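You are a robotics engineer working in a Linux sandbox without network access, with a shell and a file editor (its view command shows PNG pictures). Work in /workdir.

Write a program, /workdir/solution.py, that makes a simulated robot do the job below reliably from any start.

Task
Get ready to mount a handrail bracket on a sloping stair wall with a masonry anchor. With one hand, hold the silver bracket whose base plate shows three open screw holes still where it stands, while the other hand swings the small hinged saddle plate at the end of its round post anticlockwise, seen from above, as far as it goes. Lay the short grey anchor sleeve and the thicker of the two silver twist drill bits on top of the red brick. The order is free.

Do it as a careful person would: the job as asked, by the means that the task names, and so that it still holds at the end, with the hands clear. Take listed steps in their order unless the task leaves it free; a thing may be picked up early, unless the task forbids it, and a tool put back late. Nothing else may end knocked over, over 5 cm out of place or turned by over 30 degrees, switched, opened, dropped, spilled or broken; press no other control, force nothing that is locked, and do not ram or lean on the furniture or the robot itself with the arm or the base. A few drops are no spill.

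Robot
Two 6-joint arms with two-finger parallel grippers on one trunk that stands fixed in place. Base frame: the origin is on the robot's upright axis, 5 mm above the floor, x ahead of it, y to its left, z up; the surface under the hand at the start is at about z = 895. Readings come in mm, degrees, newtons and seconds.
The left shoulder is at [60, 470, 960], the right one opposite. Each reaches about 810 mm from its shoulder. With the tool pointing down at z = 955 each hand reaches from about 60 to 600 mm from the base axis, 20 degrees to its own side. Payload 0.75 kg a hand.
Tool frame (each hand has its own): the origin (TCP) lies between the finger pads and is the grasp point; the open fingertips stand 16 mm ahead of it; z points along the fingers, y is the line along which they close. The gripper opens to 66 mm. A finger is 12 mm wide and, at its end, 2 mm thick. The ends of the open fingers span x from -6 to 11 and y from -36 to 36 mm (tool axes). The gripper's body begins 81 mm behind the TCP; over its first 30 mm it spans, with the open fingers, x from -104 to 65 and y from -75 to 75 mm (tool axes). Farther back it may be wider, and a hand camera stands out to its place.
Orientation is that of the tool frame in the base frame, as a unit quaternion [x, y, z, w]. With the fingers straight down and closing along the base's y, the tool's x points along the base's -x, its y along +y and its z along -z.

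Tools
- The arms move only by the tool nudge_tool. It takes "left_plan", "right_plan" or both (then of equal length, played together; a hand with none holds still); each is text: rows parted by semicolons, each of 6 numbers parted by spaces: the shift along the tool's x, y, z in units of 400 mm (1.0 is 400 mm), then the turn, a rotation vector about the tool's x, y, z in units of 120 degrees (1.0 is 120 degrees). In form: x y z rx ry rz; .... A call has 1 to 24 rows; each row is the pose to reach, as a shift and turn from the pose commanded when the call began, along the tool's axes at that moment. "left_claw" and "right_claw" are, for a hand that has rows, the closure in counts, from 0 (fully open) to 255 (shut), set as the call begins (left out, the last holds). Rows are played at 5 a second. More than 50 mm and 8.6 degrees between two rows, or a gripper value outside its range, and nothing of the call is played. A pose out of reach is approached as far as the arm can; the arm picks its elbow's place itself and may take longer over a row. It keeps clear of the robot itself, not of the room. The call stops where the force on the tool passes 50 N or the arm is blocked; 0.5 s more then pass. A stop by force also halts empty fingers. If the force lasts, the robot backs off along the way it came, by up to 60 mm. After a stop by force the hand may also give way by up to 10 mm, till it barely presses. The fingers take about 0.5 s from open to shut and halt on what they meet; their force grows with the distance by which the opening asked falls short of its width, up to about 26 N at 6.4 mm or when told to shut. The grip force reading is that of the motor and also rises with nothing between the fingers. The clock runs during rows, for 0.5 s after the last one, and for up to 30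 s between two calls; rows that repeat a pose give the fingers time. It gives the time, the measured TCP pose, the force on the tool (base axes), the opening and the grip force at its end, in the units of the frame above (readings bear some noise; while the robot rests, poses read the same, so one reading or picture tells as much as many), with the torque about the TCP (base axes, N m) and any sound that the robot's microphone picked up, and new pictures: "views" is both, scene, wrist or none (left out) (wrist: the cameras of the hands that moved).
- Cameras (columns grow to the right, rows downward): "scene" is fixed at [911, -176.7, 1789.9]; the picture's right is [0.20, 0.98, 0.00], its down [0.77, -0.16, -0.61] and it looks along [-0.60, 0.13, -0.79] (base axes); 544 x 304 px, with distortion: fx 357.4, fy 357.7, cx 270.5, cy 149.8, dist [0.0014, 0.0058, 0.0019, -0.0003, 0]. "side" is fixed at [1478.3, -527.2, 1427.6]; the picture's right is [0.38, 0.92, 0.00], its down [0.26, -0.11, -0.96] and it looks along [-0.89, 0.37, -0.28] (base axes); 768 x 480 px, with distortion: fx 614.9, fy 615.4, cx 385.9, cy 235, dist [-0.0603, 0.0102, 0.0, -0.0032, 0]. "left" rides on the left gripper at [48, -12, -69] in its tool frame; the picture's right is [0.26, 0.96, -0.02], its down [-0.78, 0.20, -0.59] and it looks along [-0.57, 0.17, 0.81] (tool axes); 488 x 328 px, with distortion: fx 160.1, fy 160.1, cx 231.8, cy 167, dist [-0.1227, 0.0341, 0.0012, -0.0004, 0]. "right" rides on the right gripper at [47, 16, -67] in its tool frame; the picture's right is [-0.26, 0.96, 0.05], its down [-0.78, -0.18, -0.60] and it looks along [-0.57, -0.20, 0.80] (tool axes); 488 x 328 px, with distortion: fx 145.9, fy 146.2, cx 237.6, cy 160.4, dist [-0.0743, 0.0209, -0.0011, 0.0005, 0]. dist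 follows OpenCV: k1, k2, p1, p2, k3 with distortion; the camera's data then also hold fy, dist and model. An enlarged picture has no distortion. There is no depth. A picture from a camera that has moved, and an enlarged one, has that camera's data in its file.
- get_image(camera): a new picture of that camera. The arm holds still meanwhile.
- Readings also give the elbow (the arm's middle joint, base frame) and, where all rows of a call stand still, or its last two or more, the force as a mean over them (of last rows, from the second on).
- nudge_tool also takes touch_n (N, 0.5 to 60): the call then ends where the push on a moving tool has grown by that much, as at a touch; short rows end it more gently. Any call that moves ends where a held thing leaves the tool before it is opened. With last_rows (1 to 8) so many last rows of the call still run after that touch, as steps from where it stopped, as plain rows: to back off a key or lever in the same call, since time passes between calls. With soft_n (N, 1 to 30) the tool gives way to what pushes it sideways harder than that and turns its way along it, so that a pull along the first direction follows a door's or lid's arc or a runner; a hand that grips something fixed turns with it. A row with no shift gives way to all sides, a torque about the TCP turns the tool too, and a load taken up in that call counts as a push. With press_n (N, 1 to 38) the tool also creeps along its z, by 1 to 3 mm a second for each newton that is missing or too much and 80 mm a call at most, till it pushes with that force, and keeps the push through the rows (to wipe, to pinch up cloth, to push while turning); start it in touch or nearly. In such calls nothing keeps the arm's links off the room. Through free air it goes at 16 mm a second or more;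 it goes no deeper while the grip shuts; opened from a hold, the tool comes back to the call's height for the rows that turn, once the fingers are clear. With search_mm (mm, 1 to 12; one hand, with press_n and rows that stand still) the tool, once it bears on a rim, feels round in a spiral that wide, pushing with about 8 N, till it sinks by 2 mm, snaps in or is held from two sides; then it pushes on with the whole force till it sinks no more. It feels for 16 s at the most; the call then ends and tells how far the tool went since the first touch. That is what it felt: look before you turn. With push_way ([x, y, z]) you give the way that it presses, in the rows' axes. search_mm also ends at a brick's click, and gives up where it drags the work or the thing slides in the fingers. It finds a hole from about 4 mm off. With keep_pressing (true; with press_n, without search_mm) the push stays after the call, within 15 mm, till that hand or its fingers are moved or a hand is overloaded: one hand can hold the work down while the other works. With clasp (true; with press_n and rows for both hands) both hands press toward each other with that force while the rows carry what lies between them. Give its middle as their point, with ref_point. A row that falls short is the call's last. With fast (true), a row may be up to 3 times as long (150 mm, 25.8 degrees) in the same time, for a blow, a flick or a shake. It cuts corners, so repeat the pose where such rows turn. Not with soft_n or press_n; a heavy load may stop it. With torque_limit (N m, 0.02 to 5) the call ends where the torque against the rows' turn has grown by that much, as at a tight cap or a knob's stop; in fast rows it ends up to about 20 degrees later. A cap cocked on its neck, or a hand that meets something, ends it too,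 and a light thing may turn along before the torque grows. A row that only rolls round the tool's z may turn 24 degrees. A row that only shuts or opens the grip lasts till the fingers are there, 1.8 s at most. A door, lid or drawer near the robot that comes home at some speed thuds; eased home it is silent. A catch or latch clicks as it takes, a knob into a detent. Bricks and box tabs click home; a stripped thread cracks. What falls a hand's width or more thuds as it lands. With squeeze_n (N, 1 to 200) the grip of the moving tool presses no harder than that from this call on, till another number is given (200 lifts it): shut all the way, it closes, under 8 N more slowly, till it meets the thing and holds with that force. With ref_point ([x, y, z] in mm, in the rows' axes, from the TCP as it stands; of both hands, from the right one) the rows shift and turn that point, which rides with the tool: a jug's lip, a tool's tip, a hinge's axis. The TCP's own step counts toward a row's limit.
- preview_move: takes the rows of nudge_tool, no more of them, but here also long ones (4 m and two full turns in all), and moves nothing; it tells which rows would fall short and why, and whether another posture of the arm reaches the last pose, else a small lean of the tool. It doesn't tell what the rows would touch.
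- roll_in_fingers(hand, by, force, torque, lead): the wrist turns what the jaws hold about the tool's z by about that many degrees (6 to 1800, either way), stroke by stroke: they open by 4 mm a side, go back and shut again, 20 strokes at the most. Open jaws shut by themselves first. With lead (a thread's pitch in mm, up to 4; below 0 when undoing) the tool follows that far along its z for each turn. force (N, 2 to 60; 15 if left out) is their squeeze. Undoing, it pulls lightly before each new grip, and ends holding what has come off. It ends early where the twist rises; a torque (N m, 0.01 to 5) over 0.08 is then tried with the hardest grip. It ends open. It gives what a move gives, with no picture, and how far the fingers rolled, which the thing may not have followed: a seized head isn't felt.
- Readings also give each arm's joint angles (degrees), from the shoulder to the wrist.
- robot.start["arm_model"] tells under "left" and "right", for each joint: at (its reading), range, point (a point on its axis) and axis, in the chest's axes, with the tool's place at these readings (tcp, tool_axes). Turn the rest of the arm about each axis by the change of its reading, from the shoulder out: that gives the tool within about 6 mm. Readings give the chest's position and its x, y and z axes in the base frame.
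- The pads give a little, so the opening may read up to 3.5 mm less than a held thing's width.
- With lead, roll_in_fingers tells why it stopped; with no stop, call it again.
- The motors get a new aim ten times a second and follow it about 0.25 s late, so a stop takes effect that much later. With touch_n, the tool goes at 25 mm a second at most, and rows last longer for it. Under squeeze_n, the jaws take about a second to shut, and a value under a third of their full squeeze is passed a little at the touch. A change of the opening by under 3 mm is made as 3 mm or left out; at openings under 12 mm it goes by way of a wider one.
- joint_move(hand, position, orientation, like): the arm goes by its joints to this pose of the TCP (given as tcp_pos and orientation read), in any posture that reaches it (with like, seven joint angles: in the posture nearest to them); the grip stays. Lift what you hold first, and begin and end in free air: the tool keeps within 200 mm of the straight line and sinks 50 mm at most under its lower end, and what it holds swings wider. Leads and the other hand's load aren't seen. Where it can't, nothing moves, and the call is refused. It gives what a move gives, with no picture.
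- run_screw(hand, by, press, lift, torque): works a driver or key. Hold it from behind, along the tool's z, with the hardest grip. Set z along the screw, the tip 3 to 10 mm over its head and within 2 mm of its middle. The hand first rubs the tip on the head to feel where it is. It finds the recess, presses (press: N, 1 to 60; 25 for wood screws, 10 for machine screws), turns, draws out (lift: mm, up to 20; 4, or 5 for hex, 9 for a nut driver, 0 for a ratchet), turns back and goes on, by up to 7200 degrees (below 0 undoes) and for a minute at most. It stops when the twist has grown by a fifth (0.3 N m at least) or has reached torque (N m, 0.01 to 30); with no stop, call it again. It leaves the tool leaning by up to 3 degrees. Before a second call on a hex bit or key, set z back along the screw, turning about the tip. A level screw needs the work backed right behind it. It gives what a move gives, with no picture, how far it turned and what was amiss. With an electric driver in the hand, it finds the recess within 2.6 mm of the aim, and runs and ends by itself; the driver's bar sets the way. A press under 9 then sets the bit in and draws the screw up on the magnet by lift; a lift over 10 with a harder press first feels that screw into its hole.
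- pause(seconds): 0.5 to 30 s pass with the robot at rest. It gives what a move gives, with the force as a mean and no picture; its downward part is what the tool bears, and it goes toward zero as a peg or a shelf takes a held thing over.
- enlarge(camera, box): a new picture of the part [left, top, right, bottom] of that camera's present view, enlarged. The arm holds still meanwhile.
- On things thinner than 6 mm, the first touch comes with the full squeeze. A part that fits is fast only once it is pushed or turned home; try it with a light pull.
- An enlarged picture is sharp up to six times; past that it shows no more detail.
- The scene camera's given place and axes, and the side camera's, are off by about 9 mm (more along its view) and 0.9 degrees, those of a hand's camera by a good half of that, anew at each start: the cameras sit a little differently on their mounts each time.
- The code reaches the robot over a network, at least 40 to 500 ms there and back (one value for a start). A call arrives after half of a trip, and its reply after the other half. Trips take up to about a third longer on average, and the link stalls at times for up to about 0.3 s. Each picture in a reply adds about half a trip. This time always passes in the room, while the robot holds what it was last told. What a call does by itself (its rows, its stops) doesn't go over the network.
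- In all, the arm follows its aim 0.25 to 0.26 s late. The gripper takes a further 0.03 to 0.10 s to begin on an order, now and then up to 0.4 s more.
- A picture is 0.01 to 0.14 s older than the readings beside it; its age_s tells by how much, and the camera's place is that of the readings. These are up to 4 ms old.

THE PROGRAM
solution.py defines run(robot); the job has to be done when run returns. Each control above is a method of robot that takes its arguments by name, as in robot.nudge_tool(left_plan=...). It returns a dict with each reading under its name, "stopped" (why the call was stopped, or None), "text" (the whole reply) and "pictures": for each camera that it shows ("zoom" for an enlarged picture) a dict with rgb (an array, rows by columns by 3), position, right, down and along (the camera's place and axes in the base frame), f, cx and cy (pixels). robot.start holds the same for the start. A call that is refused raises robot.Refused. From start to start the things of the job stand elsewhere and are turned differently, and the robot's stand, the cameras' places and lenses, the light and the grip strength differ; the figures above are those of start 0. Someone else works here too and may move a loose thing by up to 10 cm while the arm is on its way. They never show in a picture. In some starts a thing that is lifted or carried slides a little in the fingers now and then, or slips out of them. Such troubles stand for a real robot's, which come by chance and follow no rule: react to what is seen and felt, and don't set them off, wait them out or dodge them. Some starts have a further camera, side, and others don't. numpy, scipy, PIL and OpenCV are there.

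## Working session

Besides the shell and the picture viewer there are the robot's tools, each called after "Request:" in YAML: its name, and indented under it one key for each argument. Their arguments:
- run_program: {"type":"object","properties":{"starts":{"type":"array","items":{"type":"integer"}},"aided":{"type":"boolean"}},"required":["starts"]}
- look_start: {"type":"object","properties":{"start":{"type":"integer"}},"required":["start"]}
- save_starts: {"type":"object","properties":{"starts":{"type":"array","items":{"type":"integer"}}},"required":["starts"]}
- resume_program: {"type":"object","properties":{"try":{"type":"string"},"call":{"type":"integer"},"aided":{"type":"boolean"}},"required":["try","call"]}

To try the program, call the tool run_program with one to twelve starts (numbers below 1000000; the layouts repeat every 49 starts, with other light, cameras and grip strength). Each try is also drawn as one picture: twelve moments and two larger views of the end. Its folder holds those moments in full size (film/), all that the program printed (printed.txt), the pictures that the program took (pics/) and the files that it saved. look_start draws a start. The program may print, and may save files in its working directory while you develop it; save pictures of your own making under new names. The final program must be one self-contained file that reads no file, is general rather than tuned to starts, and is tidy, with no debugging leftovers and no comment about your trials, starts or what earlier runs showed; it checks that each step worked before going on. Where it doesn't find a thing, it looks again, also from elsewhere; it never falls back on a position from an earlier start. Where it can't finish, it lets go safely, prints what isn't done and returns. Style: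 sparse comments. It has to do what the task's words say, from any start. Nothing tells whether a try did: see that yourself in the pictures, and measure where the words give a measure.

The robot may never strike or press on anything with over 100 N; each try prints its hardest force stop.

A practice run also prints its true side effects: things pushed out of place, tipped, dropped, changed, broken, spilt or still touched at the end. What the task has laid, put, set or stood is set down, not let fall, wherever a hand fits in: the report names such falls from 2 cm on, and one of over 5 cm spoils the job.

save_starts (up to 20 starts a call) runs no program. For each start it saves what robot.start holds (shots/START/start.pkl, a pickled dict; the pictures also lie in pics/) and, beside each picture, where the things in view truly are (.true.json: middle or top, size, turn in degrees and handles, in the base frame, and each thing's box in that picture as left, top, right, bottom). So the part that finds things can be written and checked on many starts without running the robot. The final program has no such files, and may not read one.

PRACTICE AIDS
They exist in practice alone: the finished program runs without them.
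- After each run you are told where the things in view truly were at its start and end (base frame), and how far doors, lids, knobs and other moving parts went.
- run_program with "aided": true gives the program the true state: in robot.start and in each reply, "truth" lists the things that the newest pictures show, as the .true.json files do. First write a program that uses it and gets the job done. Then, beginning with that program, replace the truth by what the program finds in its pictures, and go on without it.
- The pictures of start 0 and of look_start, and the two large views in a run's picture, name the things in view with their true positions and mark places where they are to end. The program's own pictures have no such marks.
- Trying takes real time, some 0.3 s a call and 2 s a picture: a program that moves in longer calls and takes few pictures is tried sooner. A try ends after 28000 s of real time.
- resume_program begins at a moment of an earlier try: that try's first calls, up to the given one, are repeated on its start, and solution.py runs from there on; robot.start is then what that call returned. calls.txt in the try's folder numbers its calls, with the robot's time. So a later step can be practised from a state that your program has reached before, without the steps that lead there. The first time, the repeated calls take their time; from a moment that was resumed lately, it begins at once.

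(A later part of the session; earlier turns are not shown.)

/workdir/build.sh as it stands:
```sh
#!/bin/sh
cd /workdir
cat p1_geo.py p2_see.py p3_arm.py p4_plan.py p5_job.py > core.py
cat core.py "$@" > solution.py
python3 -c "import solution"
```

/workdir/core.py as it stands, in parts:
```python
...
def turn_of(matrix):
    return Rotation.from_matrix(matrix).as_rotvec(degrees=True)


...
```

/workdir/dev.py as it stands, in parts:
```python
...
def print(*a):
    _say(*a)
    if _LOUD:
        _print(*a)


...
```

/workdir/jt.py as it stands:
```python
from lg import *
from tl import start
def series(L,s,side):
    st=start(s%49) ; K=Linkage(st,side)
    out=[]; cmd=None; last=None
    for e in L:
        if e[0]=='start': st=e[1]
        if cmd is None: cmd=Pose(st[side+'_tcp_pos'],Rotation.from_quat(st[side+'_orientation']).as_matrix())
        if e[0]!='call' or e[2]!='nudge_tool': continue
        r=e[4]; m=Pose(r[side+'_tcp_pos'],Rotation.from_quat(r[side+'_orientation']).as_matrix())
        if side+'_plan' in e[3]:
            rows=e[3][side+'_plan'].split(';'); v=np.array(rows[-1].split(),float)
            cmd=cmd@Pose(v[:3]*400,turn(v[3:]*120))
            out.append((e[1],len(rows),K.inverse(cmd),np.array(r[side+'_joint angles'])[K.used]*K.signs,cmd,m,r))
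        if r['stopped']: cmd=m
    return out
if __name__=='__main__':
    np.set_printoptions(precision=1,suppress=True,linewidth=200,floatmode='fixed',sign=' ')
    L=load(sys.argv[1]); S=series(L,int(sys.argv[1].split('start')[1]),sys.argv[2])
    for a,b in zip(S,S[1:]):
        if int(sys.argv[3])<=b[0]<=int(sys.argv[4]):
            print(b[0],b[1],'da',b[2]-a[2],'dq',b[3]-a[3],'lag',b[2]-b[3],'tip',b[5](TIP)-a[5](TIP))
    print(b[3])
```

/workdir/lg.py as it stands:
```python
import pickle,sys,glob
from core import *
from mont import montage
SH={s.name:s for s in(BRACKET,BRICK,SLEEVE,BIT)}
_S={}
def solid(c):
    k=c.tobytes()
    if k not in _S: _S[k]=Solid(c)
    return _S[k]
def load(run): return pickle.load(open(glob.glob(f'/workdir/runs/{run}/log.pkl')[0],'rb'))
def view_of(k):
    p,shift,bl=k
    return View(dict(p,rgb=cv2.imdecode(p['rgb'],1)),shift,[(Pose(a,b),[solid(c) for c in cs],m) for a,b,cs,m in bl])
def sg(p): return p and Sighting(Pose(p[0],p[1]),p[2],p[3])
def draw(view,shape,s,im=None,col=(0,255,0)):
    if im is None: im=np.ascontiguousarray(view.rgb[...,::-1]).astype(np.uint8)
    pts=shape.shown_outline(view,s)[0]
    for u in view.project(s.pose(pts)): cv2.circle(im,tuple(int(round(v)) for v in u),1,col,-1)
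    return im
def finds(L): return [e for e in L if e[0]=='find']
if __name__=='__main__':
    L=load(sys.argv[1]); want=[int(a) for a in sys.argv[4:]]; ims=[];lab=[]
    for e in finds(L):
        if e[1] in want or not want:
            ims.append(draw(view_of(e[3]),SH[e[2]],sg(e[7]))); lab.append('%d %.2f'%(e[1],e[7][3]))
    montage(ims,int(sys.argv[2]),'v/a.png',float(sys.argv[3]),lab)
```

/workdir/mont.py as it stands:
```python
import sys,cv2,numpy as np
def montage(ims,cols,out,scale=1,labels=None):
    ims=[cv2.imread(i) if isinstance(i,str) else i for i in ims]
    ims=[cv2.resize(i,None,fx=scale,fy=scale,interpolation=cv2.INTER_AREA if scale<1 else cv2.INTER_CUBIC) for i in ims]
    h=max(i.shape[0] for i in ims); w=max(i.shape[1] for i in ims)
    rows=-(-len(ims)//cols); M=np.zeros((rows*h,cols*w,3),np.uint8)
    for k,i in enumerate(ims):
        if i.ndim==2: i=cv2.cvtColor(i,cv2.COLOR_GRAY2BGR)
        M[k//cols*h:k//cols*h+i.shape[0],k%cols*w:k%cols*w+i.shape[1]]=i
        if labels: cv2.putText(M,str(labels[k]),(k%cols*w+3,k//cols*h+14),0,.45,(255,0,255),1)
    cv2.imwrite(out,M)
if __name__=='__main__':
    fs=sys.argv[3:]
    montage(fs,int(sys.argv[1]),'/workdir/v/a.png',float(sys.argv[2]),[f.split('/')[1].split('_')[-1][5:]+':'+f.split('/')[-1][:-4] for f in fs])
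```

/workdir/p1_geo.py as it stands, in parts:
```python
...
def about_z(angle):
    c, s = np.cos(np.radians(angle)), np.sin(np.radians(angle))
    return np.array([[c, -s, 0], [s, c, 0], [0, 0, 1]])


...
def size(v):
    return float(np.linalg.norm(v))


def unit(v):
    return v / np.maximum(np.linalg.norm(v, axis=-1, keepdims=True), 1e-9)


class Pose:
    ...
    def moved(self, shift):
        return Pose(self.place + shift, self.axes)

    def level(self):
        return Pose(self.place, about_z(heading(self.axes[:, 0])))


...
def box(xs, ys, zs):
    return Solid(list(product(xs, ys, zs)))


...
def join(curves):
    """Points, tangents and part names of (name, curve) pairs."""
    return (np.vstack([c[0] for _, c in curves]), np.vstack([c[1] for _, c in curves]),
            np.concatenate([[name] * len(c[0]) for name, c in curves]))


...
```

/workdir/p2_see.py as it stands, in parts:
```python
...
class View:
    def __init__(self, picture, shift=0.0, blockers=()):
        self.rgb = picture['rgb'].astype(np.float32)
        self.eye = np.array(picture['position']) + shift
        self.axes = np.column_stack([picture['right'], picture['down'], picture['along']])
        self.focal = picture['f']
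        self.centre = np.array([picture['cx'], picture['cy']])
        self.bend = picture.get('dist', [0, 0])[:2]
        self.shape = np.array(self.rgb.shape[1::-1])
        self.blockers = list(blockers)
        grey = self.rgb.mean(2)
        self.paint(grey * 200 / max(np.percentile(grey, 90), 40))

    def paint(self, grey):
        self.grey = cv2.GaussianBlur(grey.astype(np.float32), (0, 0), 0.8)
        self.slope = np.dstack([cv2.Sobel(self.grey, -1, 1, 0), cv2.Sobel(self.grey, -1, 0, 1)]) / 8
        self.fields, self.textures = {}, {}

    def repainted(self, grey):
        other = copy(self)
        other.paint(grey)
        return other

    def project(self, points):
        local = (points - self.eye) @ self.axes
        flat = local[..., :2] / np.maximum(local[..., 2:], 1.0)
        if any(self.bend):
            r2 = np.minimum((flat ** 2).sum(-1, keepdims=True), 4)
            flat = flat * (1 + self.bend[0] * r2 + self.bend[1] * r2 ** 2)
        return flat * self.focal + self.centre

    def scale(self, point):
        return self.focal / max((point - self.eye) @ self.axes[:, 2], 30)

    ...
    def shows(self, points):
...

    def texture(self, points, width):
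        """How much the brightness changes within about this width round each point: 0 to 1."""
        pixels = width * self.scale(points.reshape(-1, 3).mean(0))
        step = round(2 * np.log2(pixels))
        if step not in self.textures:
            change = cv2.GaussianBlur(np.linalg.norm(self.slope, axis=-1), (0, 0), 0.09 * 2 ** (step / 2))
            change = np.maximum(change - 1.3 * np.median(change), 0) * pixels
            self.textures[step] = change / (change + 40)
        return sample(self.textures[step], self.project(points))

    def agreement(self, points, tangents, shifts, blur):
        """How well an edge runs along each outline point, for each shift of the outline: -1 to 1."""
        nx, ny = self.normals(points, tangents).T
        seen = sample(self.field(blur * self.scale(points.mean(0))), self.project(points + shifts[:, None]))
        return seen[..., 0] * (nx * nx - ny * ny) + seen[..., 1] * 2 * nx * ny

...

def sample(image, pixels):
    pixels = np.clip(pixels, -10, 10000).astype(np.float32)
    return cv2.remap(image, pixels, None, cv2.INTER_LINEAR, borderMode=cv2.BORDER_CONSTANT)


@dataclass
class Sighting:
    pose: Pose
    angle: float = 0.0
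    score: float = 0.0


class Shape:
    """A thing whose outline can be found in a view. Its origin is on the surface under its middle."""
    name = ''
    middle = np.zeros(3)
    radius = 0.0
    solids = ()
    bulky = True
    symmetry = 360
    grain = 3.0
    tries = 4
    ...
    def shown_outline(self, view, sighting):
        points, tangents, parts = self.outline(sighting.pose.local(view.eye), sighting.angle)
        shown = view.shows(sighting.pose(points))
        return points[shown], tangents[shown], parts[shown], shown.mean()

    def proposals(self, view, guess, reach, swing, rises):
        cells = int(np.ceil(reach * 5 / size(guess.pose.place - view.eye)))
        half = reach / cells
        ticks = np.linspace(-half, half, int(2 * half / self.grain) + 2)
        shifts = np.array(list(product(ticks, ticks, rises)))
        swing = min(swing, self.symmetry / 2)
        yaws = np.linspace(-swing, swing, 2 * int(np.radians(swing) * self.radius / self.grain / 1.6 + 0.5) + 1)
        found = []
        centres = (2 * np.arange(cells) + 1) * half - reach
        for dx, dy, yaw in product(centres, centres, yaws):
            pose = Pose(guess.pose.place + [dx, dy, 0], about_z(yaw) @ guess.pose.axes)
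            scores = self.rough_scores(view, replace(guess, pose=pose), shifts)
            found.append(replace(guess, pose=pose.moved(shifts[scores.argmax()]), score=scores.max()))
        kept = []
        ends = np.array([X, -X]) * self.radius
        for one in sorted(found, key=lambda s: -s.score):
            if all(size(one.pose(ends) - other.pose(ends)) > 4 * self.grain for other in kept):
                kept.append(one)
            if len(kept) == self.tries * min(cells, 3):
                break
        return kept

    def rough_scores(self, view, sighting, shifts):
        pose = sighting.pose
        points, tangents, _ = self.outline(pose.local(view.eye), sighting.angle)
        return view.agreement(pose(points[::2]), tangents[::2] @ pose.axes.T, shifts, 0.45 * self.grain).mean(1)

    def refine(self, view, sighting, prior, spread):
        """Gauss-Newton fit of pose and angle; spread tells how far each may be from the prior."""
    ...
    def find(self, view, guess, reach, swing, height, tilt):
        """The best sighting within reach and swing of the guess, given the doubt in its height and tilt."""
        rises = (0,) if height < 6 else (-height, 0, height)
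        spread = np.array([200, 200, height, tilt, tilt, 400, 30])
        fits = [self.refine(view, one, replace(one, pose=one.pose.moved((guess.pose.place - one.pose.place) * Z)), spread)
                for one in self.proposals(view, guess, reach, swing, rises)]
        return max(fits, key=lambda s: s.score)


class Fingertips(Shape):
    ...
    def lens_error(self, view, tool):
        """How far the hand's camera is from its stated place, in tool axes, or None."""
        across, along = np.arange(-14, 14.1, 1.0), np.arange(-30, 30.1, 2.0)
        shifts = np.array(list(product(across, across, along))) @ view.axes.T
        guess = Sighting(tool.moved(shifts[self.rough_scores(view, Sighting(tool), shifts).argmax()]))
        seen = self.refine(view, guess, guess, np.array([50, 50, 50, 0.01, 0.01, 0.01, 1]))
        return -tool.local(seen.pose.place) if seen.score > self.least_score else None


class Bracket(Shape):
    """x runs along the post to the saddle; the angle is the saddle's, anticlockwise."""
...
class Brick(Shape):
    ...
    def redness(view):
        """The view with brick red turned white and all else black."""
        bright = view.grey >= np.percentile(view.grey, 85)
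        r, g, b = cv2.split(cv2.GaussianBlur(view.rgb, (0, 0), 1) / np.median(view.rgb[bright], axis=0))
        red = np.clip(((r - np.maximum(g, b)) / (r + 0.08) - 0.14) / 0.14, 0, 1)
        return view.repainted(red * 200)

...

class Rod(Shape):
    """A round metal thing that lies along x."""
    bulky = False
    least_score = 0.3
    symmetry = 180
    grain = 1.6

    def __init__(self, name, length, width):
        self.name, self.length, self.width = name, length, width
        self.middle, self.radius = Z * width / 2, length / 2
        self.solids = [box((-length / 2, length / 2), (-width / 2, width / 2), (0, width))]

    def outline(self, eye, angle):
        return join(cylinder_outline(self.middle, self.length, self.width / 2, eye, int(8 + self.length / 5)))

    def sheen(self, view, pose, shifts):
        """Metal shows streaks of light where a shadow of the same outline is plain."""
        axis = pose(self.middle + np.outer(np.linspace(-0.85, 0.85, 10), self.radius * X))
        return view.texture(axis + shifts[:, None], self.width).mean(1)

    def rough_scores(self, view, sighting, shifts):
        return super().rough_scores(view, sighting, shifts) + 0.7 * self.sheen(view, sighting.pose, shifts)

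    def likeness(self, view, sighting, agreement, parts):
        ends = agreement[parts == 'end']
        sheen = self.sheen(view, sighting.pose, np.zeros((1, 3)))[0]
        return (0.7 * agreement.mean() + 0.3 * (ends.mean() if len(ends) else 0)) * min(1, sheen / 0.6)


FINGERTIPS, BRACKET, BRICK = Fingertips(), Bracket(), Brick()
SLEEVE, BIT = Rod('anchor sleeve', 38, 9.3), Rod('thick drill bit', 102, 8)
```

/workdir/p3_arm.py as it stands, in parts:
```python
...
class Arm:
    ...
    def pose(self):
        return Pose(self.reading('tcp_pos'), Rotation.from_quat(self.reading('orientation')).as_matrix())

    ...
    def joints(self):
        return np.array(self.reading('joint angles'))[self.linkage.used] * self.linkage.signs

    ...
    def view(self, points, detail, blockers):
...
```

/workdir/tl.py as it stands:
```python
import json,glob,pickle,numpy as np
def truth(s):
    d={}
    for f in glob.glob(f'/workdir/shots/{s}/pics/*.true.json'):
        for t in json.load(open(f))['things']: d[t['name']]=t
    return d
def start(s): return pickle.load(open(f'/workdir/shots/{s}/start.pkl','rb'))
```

View /workdir/v/a.png

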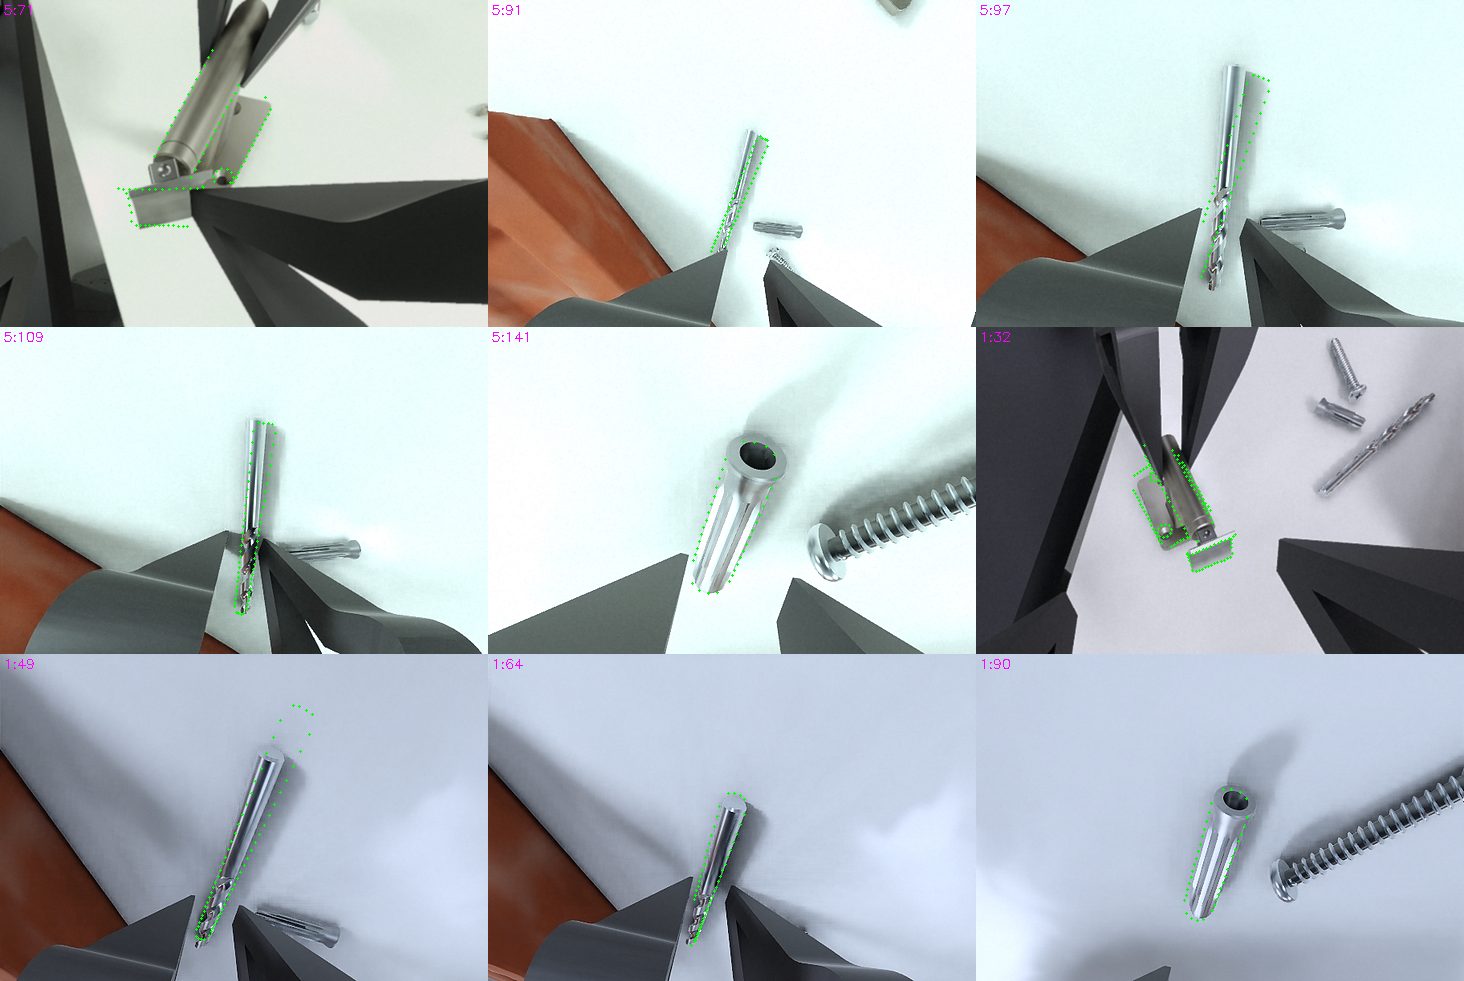

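```bash
cd /workdir
cat > t4.py <<'EOF'
from lg import *
def metal(view,px):
    g=view.grey
    s=max(px/22,0.6)
    a=cv2.GaussianBlur(g,(0,0),s*0.6); b=cv2.GaussianBlur(g,(0,0),s*1.6)
    d=cv2.GaussianBlur(np.abs(a-b),(0,0),s)
    k=int(px*0.55)|1
    d=cv2.morphologyEx(d,cv2.MORPH_CLOSE,cv2.getStructuringElement(cv2.MORPH_ELLIPSE,(k,k)))
    floor=np.median(d)
    d=np.maximum(d-floor*1.2,0)
    return d**2/(d**2+2.0**2)
ims=[]
for run,want in(('007_start0',(92,124,130,136)),('008_start5',(91,97,169)),('008_start1',(49,83))):
  L=load(run)
  for e in finds(L):
    if e[1] in want:
        v=view_of(e[3]); sh=SH[e[2]]; s=sg(e[7])
        m=metal(v,8.5*v.scale(s.pose.place))
        ims+= [v.rgb[...,::-1].astype(np.uint8)[:,80:408],(m*255).astype(np.uint8)[:,80:408]]
  e=[e for e in L if e[0]=='scene'][0]; v=view_of(e[1]); p=e[2]['anchor sleeve'][0]
  u=v.project(p-[0,40,0]).astype(int); m=metal(v,8.5*v.scale(p)); print(v.shape,v.scale(p))
  sl=np.s_[u[1]-164:u[1]+164,u[0]-164:u[0]+164]
  ims+=[v.rgb[...,::-1].astype(np.uint8)[sl],(m*255).astype(np.uint8)[sl]]
  cv2.imwrite('v/scene.png',cv2.resize(v.rgb[...,::-1],None,fx=.55,fy=.55,interpolation=cv2.INTER_AREA))
montage(ims,6,'v/a.png',0.75)
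EOF
python3 t4.py
```

```text
[2134  817] 1.3526434672016678
[2120  874] 1.7679337352934612
[1800  586] 1.447455440103173[ WARN:0@0.439] global loadsave.cpp:1063 imwrite_ Unsupported depth image for selected encoder is fallbacked to CV_8U.
```

View /workdir/v/a.png

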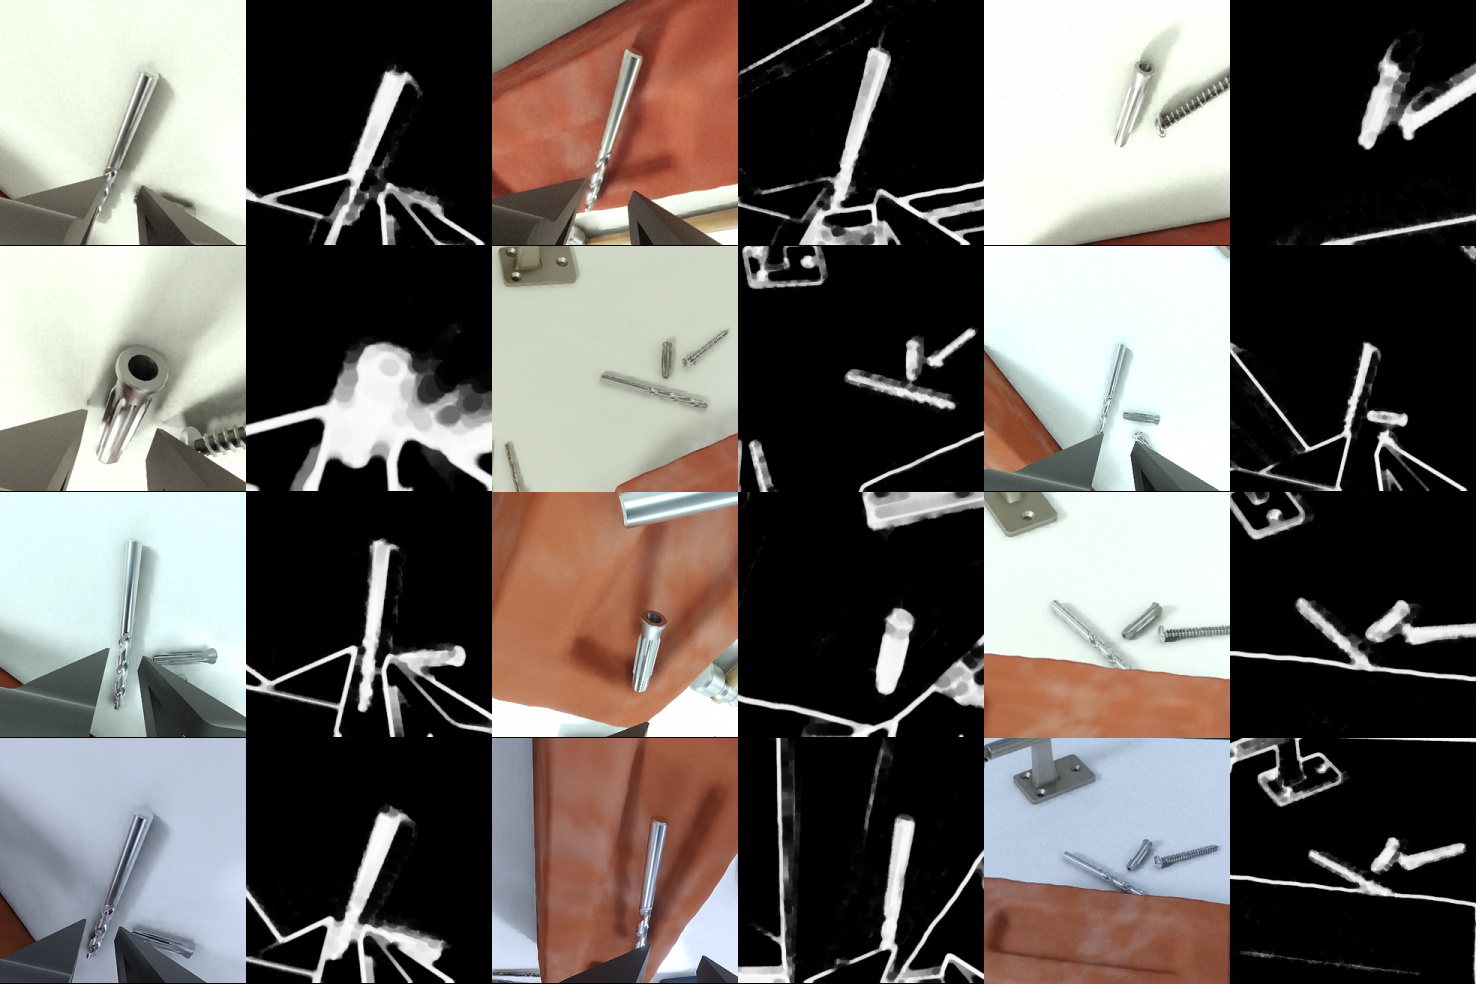

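View /workdir/v/scene.png

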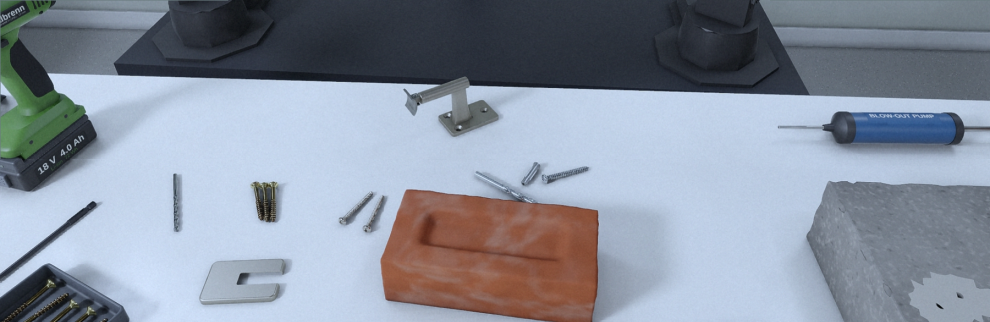

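```bash
cd /workdir && python3 - <<'EOF'
s=open('p2_see.py').read()
i=s.index("    def texture(self"); j=s.index("    def agreement(self")
s=s[:i]+s[j:]
s=s.replace("        self.fields, self.textures = {}, {}\n","        self.fields = {}\n")
s=s.replace('''    def scale(self, point):''','''    def on_level(self, pixels, height):
        rays = np.dstack([(pixels - self.centre) / self.focal, np.ones(pixels.shape[:2])]) @ self.axes.T
        return self.eye + rays * (height - self.eye[2]) / np.minimum(rays[..., 2:], -0.01)

    def scale(self, point):''')
s=s.replace('''        self.bend = picture.get('dist', [0, 0])[:2]
''','''        self.bend = (picture.get('dist') or [0, 0])[:2]
''')
s=s.replace('''        self.paint(grey * 200 / max(np.percentile(grey, 90), 40))
''','''        self.white = np.maximum(np.median(self.rgb[grey >= np.percentile(grey, 80)], axis=0), 40)
        self.paint(grey * 200 / self.white.mean())
''')
s=s.replace('''        bright = view.grey >= np.percentile(view.grey, 85)
        r, g, b = cv2.split(cv2.GaussianBlur(view.rgb, (0, 0), 1) / np.median(view.rgb[bright], axis=0))
''','''        r, g, b = cv2.split(cv2.GaussianBlur(view.rgb, (0, 0), 1) / view.white)
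''')
s=s.replace('''            scores = self.rough_scores(view, replace(guess, pose=pose), shifts)
            found.append(replace(guess, pose=pose.moved(shifts[scores.argmax()]), score=scores.max()))
''','''            found.append(self.best_shifted(view, replace(guess, pose=pose), likely))
''')
s=s.replace('''        for dx, dy, yaw in product(centres, centres, yaws):
            pose = Pose(guess.pose.place + [dx, dy, 0], about_z(yaw) @ guess.pose.axes)
            found.append(self.best_shifted(view, replace(guess, pose=pose), likely))
''','''        for dx, dy in product(centres, centres):
            centre = guess.pose.moved([dx, dy, 0])
            likely = shifts[self.likely(view, centre(self.middle) + shifts)]
            found += [self.best_shifted(view, replace(guess, pose=centre.swung(yaw)), likely) for yaw in yaws if len(likely)]
''')
s=s.replace('''    def rough_scores(self, view, sighting, shifts):
        pose = sighting.pose
        points, tangents, _''','''    def likely(self, view, middles):
        pixels = view.project(middles)
        return ((pixels > -50) & (pixels < view.shape + 50)).all(1)

    def best_shifted(self, view, sighting, shifts):
        scores = self.rough_scores(view, sighting, shifts)
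        return replace(sighting, pose=sighting.pose.moved(shifts[scores.argmax()]), score=scores.max())

    def rough_scores(self, view, sighting, shifts):
        pose = sighting.pose
        points, tangents, _''')
s=s.replace('''        guess = Sighting(tool.moved(shifts[self.rough_scores(view, Sighting(tool), shifts).argmax()]))
''','''        guess = self.best_shifted(view, Sighting(tool), shifts)
''')
s=s.replace("        return max(fits, key=lambda s: s.score)\n","        return max(fits, key=lambda s: s.score, default=replace(guess, score=0.0))\n")
s=s.replace('''def sample(image, pixels):
    pixels = np.clip(pixels, -10, 10000).astype(np.float32)
    return cv2.remap(image, pixels, None, cv2.INTER_LINEAR, borderMode=cv2.BORDER_CONSTANT)
''','''def sample(image, pixels):
    pixels = np.clip(pixels, -10, 10000).astype(np.float32)
    parts = np.array_split(pixels, len(pixels) // 30000 + 1)
    return np.concatenate([cv2.remap(image, part, None, cv2.INTER_LINEAR) for part in parts])


def blurred(image, radius):
    return cv2.GaussianBlur(image, (0, 0), radius)


def ramp(value, none, full):
    return np.clip((value - none) / (full - none), 0, 1)
''')
i=s.index("class Rod(Shape):")
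s=s[:i]+'''class Rod(Shape):
    """A round grey metal thing that lies along x. It is told from its shadow by its fine streaks of light."""
    bulky = False
    symmetry = 180
    grain = 2.0
    tries = 3

    def __init__(self, name, length, width):
        self.name, self.width = name, width
        self.middle, self.radius = Z * width / 2, length / 2
        self.solids = [box((-length / 2, length / 2), (-width / 2, width / 2), (0, width))]

    def sheen(self, view, place):
        """The view painted 1 where it is finely streaked, -1 where it is plain and 0 where the surface is hidden."""
        detail = blurred(np.abs(view.grey - blurred(view.grey, 1.0)), 0.7)
        disc = cv2.getStructuringElement(cv2.MORPH_ELLIPSE, (int(3.5 * view.scale(place)) | 1,) * 2)
        detail = cv2.morphologyEx(detail, cv2.MORPH_CLOSE, disc)
        detail = np.maximum(detail - 1.2 * np.median(detail), 0) ** 2
        grid = np.dstack(np.meshgrid(*(np.linspace(1.6, n - 2.6, n // 3) for n in view.shape)))
        shown = cv2.resize(view.shows(view.on_level(grid, place[2])).astype(np.float32), view.shape)
        return view.repainted((detail - 2.5) / (detail + 2.5) * shown)

    def probes(self, view, pose, along, across):
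        """A grid of points over the rod as it is seen, with its outline at 1 along and across."""
        middle, axis = pose(self.middle), pose.axes[:, 0]
        fringe = 1.2 / view.scale(middle)
        cosines = np.abs(unit(view.eye - middle - np.outer(along, self.radius * axis)) @ axis).clip(0, 0.9)
        halves = self.radius + (self.width / 2 * cosines + fringe) / np.sqrt(1 - cosines ** 2)
        flank = unit(np.cross(view.eye - middle, axis)) * (self.width / 2 + fringe)
        return middle + (along * halves)[:, None, None] * axis + np.outer(across, flank)

    def rough_scores(self, view, sighting, shifts):
        margin = 2.5 / self.radius
        body = self.probes(view, sighting.pose, np.linspace(-0.9, 0.9, 8), [-1.5, -1.15, -0.7, 0, 0.7, 1.15, 1.5])
        ends = self.probes(view, sighting.pose, np.outer([-1, 1], 1 + margin * np.array([-2, -0.7, 0.7, 2])).ravel(), [0])
        weights = np.r_[np.tile([-1, -1, 1.2, 1.6, 1.2, -1, -1], 8), np.tile([2, 2, -2, -2], 2)] / 80
        points = np.vstack([body.reshape(-1, 3), ends[:, 0]])
        return sample(view.grey, view.project(points + shifts[:, None])) @ weights

    def likely(self, view, middles):
        return sample(view.grey, view.project(middles[:, None]))[:, 0] > 0.3

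    def refined(self, view, sighting):
        for step in (1.2, 0.6, 0.3):
            shifts = step * np.array(list(product(range(-3, 4), range(-2, 3), [0]))) @ sighting.pose.axes.T
            poses = [sighting.pose.swung(np.degrees(k * step / self.radius)) for k in range(-2, 3)]
            sighting = best([self.best_shifted(view, Sighting(pose), shifts) for pose in poses])
        return sighting

    def traits(self, view, sheen, pose):
        def seen(image, along, across):
            return sample(image, view.project(self.probes(view, pose, along, across)))

        along = np.linspace(-0.92, 0.92, 24)
        along = along[view.shows(self.probes(view, pose, along, [-1, 1])).all(1)]
        if len(along) < 8:
            return None
        core = self.probes(view, pose, along, [-0.5, 0, 0.5]).reshape(-1, 3)
        beyond = np.outer([-1, 1], 1 + np.array([3, 5, 7]) / self.radius).ravel()
        colour = seen(view.rgb, along, [-0.4, 0, 0.4]).mean((0, 1)) / view.white
        return dict(
            share=len(along) / 24,
            filled=np.percentile(seen(sheen.grey, along, [-0.5, 0, 0.5]).max(1), 10),
            width=np.median((seen(sheen.grey, along, np.linspace(-2, 2, 40)) > 0.05).mean(1)) * 2,
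            runs_on=seen(sheen.grey, beyond, [-0.3, 0.3]).reshape(2, -1).mean(1).max(),
            lengthwise=view.agreement(core, pose.axes[:, 0], np.zeros((1, 3)), 1.0).mean(),
            tint=(colour[0] - colour[2]) / colour.mean(), light=colour.mean())

    def candidates(self, view, guess, reach, swing):
        sheen = self.sheen(view, guess.pose(self.middle))
        fits = [self.refined(sheen, one) for one in self.proposals(sheen, guess, reach, swing, (0,))]
        return [(one, self.traits(view, sheen, one.pose)) for one in fits]

    def find(self, view, guess, reach, swing, height, tilt):
        return best([one for one, traits in self.candidates(view, guess, reach, swing) if traits] + [replace(guess, score=0.0)])


FINGERTIPS, BRACKET, BRICK = Fingertips(), Bracket(), Brick()
SLEEVE, BIT = Rod('anchor sleeve', 38, 9.3), Rod('thick drill bit', 102, 8)


'''
s=s.replace('''class Shape:
''','''def best(sightings):
    return max(sightings, key=lambda sighting: sighting.score)


class Shape:
''')
open('p2_see.py','w').write(s)
s=open('p1_geo.py').read()
s=s.replace('''    def level(self):''','''    def swung(self, angle):
        return Pose(self.place, about_z(angle) @ self.axes)

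    def level(self):''')
open('p1_geo.py','w').write(s)
s=open('lg.py').read()
s=s.replace('''    pts=shape.shown_outline(view,s)[0]
    for u in view.project(s.pose(pts)):''','''    pts=s.pose(shape.shown_outline(view,s)[0]) if shape.bulky else shape.probes(view,s.pose,np.linspace(-1,1,12),[-1,1]).reshape(-1,3)
    for u in view.project(pts):''')
open('lg.py','w').write(s)
EOF
./build.sh; cat > t5.py <<'EOF'
from lg import *
import time
ims=[];lab=[]
for run in sys.argv[1:]:
  L=load(run)
  for e in finds(L):
    sh=SH[e[2]]
    if sh.bulky: continue
    v=view_of(e[3]); g=sg(e[4]); t=sg(e[8]); g=Sighting(Pose(np.r_[g.pose.place[:2],t.pose.place[2]],t.pose.axes)); t0=time.time()
    c=sorted(sh.candidates(v,g,25,15),key=lambda c:-c[0].score)
    s,tr=c[0]
    print(run[-2:],e[1],e[2][-3:],'%.2f'%s.score,tr and ' '.join('%s %.2f'%(k[:4],x) for k,x in tr.items()),'%.2fs'%(time.time()-t0))
    im=draw(v,sh,s); u=v.project(sh.probes(v,s.pose,np.array([-1,1]),[0])[:,0]); r=max(size(u[0]-u[1])*.65,50); u=u.mean(0)
    ims.append(cv2.warpAffine(im,np.array([[90/r,0,90-u[0]*90/r],[0,90/r,90-u[1]*90/r]]),(180,180))); lab.append(e[1])
montage(ims,8,'v/a.png',1,lab)
EOF
python3 t5.py 007_start0 008_start1 008_start5
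```

```text
t0 87 bit 0.70 shar 1.00 fill 0.80 widt 0.90 runs -0.99 leng 0.57 tint 0.02 ligh 0.68 0.05s
t0 89 bit 0.55 shar 0.67 fill 0.88 widt 0.88 runs 0.00 leng 0.73 tint 0.03 ligh 0.67 0.04s
t0 92 bit 0.52 shar 0.46 fill 0.88 widt 0.90 runs 0.00 leng 0.88 tint 0.02 ligh 0.52 0.05s
t0 124 bit 0.64 shar 1.00 fill 0.86 widt 0.90 runs -0.84 leng 0.57 tint 0.02 ligh 0.81 0.06s
t0 130 eve 0.61 shar 1.00 fill 0.43 widt 0.88 runs -0.98 leng 0.65 tint 0.04 ligh 0.75 0.04s
t0 133 eve 0.55 shar 1.00 fill -0.62 widt 0.75 runs -1.00 leng 0.45 tint 0.02 ligh 0.72 0.06s
t0 136 eve 0.47 shar 1.00 fill -1.00 widt 0.70 runs -0.56 leng 0.32 tint 0.06 ligh 0.57 0.06s
t0 161 eve 0.76 shar 1.00 fill 0.71 widt 0.90 runs -0.94 leng 0.54 tint -0.44 ligh 1.21 0.05s
t1 44 bit 0.81 shar 1.00 fill 0.90 widt 0.93 runs -1.00 leng 0.66 tint -0.03 ligh 0.58 0.04s
t1 46 bit 0.84 shar 1.00 fill 0.90 widt 0.93 runs -1.00 leng 0.66 tint -0.03 ligh 0.55 0.04s
t1 49 bit 0.75 shar 1.00 fill 0.90 widt 0.95 runs -1.00 leng 0.61 tint -0.02 ligh 0.51 0.06s
t1 64 bit 0.63 shar 0.67 fill 0.95 widt 0.95 runs -0.58 leng 0.70 tint -0.02 ligh 0.56 0.06s
t1 83 bit 0.59 shar 0.71 fill 0.92 widt 0.95 runs 0.00 leng 0.82 tint -0.01 ligh 0.72 0.04s
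t1 88 eve 0.79 shar 1.00 fill 0.82 widt 0.95 runs -0.96 leng 0.75 tint -0.01 ligh 0.77 0.04s
t1 90 eve 0.82 shar 1.00 fill 0.67 widt 0.93 runs -0.97 leng 0.65 tint -0.01 ligh 0.72 0.04s
t1 92 eve 0.77 shar 1.00 fill 0.54 widt 0.88 runs -1.00 leng 0.54 tint -0.01 ligh 0.63 0.06s
t1 102 eve 0.71 shar 1.00 fill 0.74 widt 0.95 runs -1.00 leng 0.51 tint 0.00 ligh 0.63 0.06s
t1 125 eve 0.75 shar 1.00 fill 0.65 widt 0.95 runs -0.74 leng 0.57 tint 0.02 ligh 0.61 0.03s
t5 91 bit 0.55 shar 0.79 fill 0.89 widt 0.85 runs 0.00 leng 0.70 tint -0.10 ligh 0.73 0.04s
t5 93 bit 0.76 shar 0.88 fill 0.88 widt 0.90 runs -0.99 leng 0.70 tint -0.03 ligh 0.66 0.04s
t5 97 bit 0.80 shar 1.00 fill 0.83 widt 0.88 runs -1.00 leng 0.66 tint -0.02 ligh 0.63 0.06s
t5 109 bit 0.71 shar 0.96 fill 0.86 widt 0.95 runs -0.99 leng 0.69 tint -0.03 ligh 0.54 0.06s
t5 131 bit 0.80 shar 0.83 fill 0.92 widt 1.00 runs -0.93 leng 0.74 tint -0.09 ligh 0.67 0.04s
t5 137 eve 0.78 shar 1.00 fill 0.71 widt 0.95 runs -0.97 leng 0.68 tint -0.09 ligh 0.78 0.04s
t5 139 eve 0.79 shar 1.00 fill 0.35 widt 0.90 runs -0.98 leng 0.60 tint -0.09 ligh 0.72 0.04s
t5 141 eve 0.74 shar 0.75 fill 0.40 widt 0.95 runs -0.69 leng 0.48 tint -0.07 ligh 0.69 0.05s
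t5 152 eve 0.66 shar 0.79 fill 0.81 widt 1.05 runs -0.72 leng 0.47 tint -0.04 ligh 0.62 0.06s
t5 169 eve 0.82 shar 1.00 fill 0.53 widt 1.00 runs -0.99 leng 0.61 tint -0.06 ligh 0.66 0.04s
```

View /workdir/v/a.png

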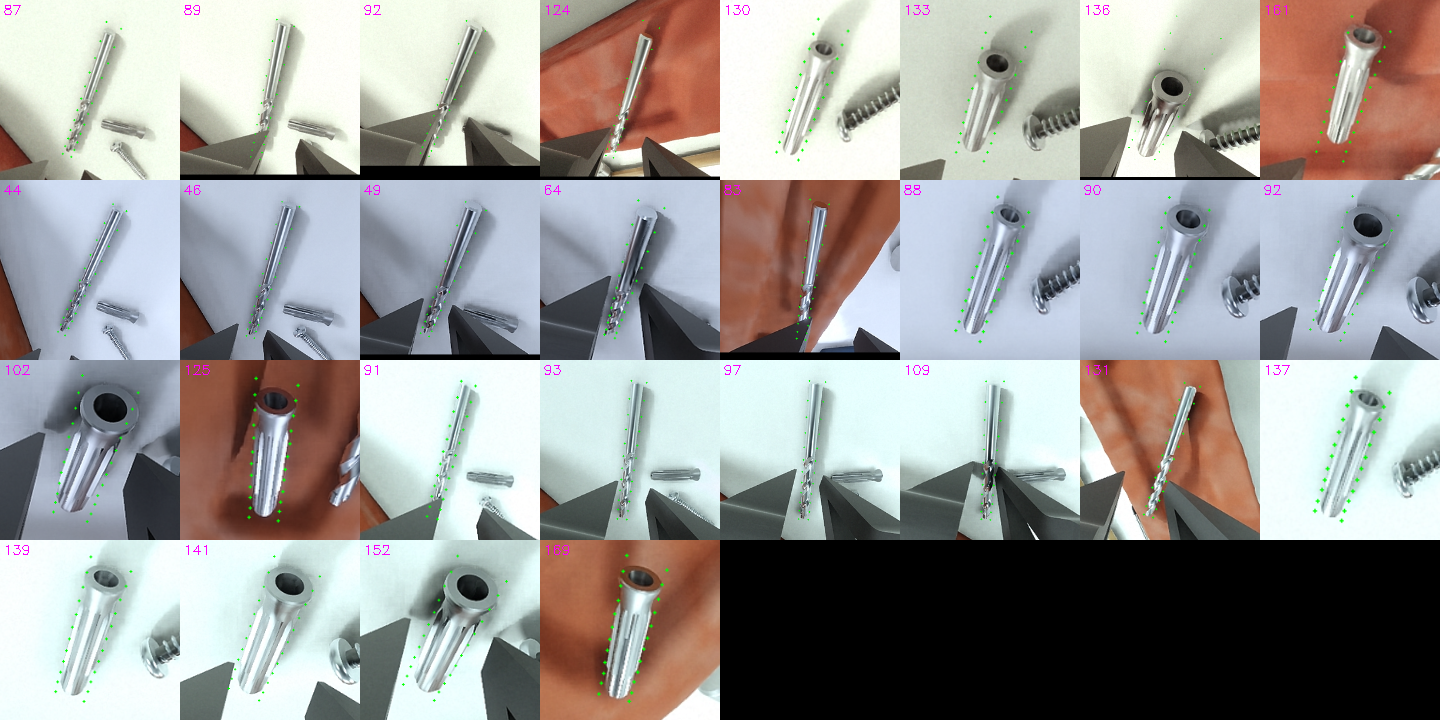

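```bash
cd /workdir && python3 - <<'EOF'
from lg import *
np.set_printoptions(precision=1,suppress=True,linewidth=200,floatmode='fixed',sign=' ')
for run,n in(('008_start1',32),('007_start0',36)):
  e=[e for e in finds(load(run)) if e[1]==n][0]
  v=view_of(e[3]); g=sg(e[4]); t=sg(e[8]); print(e[5],e[6],g.pose.place-t.pose.place)
  BRACKET.tries=10
  spread=np.array([200,200,9,3,3,400,30])
  for p in BRACKET.proposals(v,g,35,13,(-9,0,9)):
    r=BRACKET.refine(v,p,p,spread); r2=BRACKET.refine(v,r,p,spread)
    print('%.2f'%p.score,p.pose.place-t.pose.place,'-> %.2f %.2f'%(r.score,r2.score),r2.pose.place-t.pose.place,turn_of(t.pose.axes.T@r2.pose.axes))
EOF
```

```text
(35,) {'swing': 12.75, 'height': 8.833333333333332, 'tilt': 3} [ 0.7 -0.9  1.1]
0.47 [-5.2 -6.8 -7.9] -> 0.30 0.65 [ -2.9  -5.6 -19.1] [-0.3 -3.0  1.8]
0.35 [-8.1 -9.7 -7.9] -> 0.32 0.32 [ -4.2  -1.5 -23.3] [ 3.9 -1.3  6.1]
0.34 [-5.2 -6.8  1.1] -> 0.14 0.14 [-6.2 -4.5  2.4] [-2.1  2.1 -8.4]
0.30 [ 0.7 -6.8 10.1] -> 0.16 0.16 [-4.1 -6.9  4.0] [ -2.4   0.7 -11.2]
0.26 [-8.1 10.7 -7.9] -> 0.07 0.08 [ -9.9   8.8 -11.8] [ -2.4  -0.6 -14.1]
(35,) {'swing': 12.75, 'height': 8.833333333333332, 'tilt': 3} [ 0.7  3.0  6.6]
0.46 [-5.1 -5.8  6.6] -> 0.59 0.59 [-6.7 -3.3  3.6] [-3.4 -0.3 -0.4]
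0.37 [ 6.6 -8.7 15.6] -> 0.17 0.18 [ 8.0 -8.7  0.9] [ 1.8 -3.2 -7.8]
0.36 [12.4 -2.9 -2.4] -> 0.19 0.20 [ 7.0 -6.2 -5.3] [ -2.6  -2.7 -11.2]
0.33 [ 18.2 -14.5  15.6] -> 0.17 0.16 [ 21.5 -12.8  17.0] [  3.1   0.3 -15.7]
0.27 [18.2 -8.7  6.6] -> 0.16 0.16 [18.5 -9.9  2.8] [  2.1  -1.2 -18.4]
```

```bash
cd /workdir && cat > mv.py <<'EOF'
from lg import *
def moves(L,name,lo=0):
    last=None; out=[]
    for e in L:
        if e[0]!='call': continue
        for t in e[4].get('truth') or []:
            c=[int(v) for v in t['centre']]
            if t['name']==name and c!=last:
                if e[1]>=lo: out.append('%d%s:%d,%d,%d'%(e[1],'c'*any('claw' in k for k in e[3]),*c))
                last=c
    return out
if __name__=='__main__':
  for run in sys.argv[1:]:
    L=load(run)
    for n in('thick masonry bit','lead anchor'): print(run,n[-6:],' '.join(moves(L,n)[-6:]))
EOF
python3 mv.py 008_start1 008_start5
```

```text
008_start1 ry bit 79:617,118,964 80c:617,118,961 81c:616,118,961 113:617,118,961 114:618,117,961 116:616,118,961
008_start1 anchor 113:593,80,963 114:594,79,963 116:592,81,963 118:592,81,964 121:592,81,966 122c:593,82,962
008_start5 ry bit 123:594,211,973 126:593,211,973 127:594,211,975 128c:594,211,971 129c:593,212,971 167c:593,211,971
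008_start5 anchor 159:609,140,978 160:610,141,974 162:611,141,974 164:609,141,974 165:609,142,976 166c:611,142,972
```

```bash
cd /workdir && cat > t6.py <<'EOF'
from lg import *
import time
def scenes(pat):
    for f in sorted(glob.glob(f'runs/{pat}/log.pkl')):
        es=[e for e in pickle.load(open(f,'rb')) if e[0]=='scene']
        if es: yield f.split('/')[1],view_of(es[0][1]),{k:sg(v) for k,v in es[0][2].items()},es[0][3]
if __name__=='__main__':
  ims=[];lab=[]
  for run,v,T,tr in scenes(sys.argv[1]):
    small=View(dict(rgb=cv2.resize(v.rgb,None,fx=.33,fy=.33,interpolation=cv2.INTER_AREA),position=v.eye,right=v.axes[:,0],down=v.axes[:,1],along=v.axes[:,2],f=v.focal*.33,cx=v.centre[0]*.33,cy=v.centre[1]*.33))
    t0=time.time(); k=BRICK.find(small,Sighting(Pose((500,0,895))),280,180,1,1); off=k.pose.place-T['brick'].pose.place
    print(run,'brick %.2f'%k.score,off.round(),'%.1fs'%(time.time()-t0))
    v.blockers.append((k.pose,BRICK.solids,4))
    for sh in(SLEEVE,BIT):
        t0=time.time(); c=[]
        for y in(-460,0,460): c+=sh.candidates(v,Sighting(Pose((520,y,895))),230,180)
        c=sorted([x for x in c if x[1]],key=lambda x:-x[0].score)[:4]
        for s,t in c:
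            ok=size((s.pose.place-T[sh.name].pose.place-off)[:2])<12
            print('  ',len(ims),sh.name[-3:],'*' if ok else ' ','%.2f'%s.score,' '.join('%s %.2f'%(k[:4],x) for k,x in t.items()),'%.1fs'%(time.time()-t0))
            u=v.project(s.pose.place); r=60*v.scale(s.pose.place)
            ims.append(cv2.warpAffine(draw(v,sh,s),np.array([[80/r,0,80-u[0]*80/r],[0,80/r,80-u[1]*80/r]]),(160,160))); lab.append(len(lab))
  montage(ims,8,'v/a.png',1,lab)
EOF
python3 t6.py '00[78]*'
```

```text
007_start0 brick 0.99 [ 1. 10. -1.] 1.7s
   0 eve   0.70 shar 1.00 fill 0.95 widt 0.75 runs 0.91 leng 0.80 tint 0.10 ligh 0.46 1.7s
   1 eve   0.70 shar 1.00 fill 0.95 widt 0.75 runs 0.91 leng 0.80 tint 0.10 ligh 0.46 1.7s
   2 eve   0.69 shar 1.00 fill 0.82 widt 0.95 runs 0.61 leng 0.69 tint 0.08 ligh 0.59 1.7s
   3 eve   0.68 shar 1.00 fill 0.59 widt 0.95 runs 0.06 leng 0.64 tint 0.11 ligh 0.67 1.7s
   4 bit   0.77 shar 1.00 fill 0.96 widt 0.85 runs -0.61 leng 0.86 tint 0.11 ligh 0.47 2.1s
   5 bit   0.77 shar 1.00 fill 0.96 widt 0.85 runs -0.62 leng 0.86 tint 0.10 ligh 0.48 2.1s
   6 bit   0.66 shar 1.00 fill 0.87 widt 1.10 runs -1.00 leng 0.75 tint 0.09 ligh 0.55 2.2s
   7 bit   0.64 shar 1.00 fill 0.89 widt 0.85 runs -0.87 leng 0.89 tint 0.10 ligh 0.38 2.2s
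008_start1 brick 0.73 [-3. -7.  3.] 1.8s
   8 eve   0.77 shar 1.00 fill 0.92 widt 0.95 runs 0.95 leng 0.54 tint -0.32 ligh 0.60 1.2s
   9 eve   0.77 shar 1.00 fill 0.92 widt 0.95 runs 0.96 leng 0.54 tint -0.32 ligh 0.60 1.2s
   10 eve * 0.72 shar 1.00 fill 0.83 widt 1.00 runs -0.92 leng 0.59 tint -0.05 ligh 0.65 1.2s
   11 eve   0.72 shar 1.00 fill 0.83 widt 0.90 runs 0.84 leng 0.58 tint -0.07 ligh 0.54 1.2s
   12 bit   0.63 shar 1.00 fill 0.92 widt 1.05 runs 0.08 leng 0.52 tint -0.33 ligh 0.60 1.8s
   13 bit   0.60 shar 1.00 fill 0.86 widt 1.05 runs 0.93 leng 0.56 tint -0.38 ligh 0.55 1.8s
   14 bit   0.58 shar 1.00 fill 0.83 widt 0.65 runs -1.00 leng 0.59 tint -0.04 ligh 0.59 1.8s
   15 bit   0.58 shar 1.00 fill 0.77 widt 0.95 runs 0.92 leng 0.58 tint -0.30 ligh 0.56 1.8s
008_start5 brick 0.98 [ -3. -15.  -8.] 1.8s
   16 eve   0.73 shar 1.00 fill 0.88 widt 0.90 runs 0.93 leng 0.36 tint -0.04 ligh 0.57 2.0s
   17 eve   0.68 shar 1.00 fill 0.86 widt 1.00 runs 0.82 leng 0.78 tint -0.03 ligh 0.74 2.0s
   18 eve   0.68 shar 1.00 fill 0.86 widt 1.00 runs 0.82 leng 0.78 tint -0.03 ligh 0.74 2.0s
   19 eve   0.68 shar 1.00 fill 0.90 widt 0.95 runs 0.89 leng 0.26 tint -0.04 ligh 0.50 2.0s
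   20 bit   0.72 shar 1.00 fill 0.83 widt 0.65 runs -1.00 leng 0.64 tint -0.02 ligh 0.59 2.4s
   21 bit   0.55 shar 1.00 fill 0.80 widt 1.20 runs -0.39 leng 0.82 tint -0.04 ligh 0.68 2.4s
   22 bit   0.54 shar 1.00 fill 0.55 widt 0.90 runs 0.06 leng 0.34 tint 0.09 ligh 0.37 2.4s
   23 bit   0.53 shar 0.96 fill 0.85 widt 1.15 runs 0.00 leng 0.88 tint -0.04 ligh 0.67 2.4s
```

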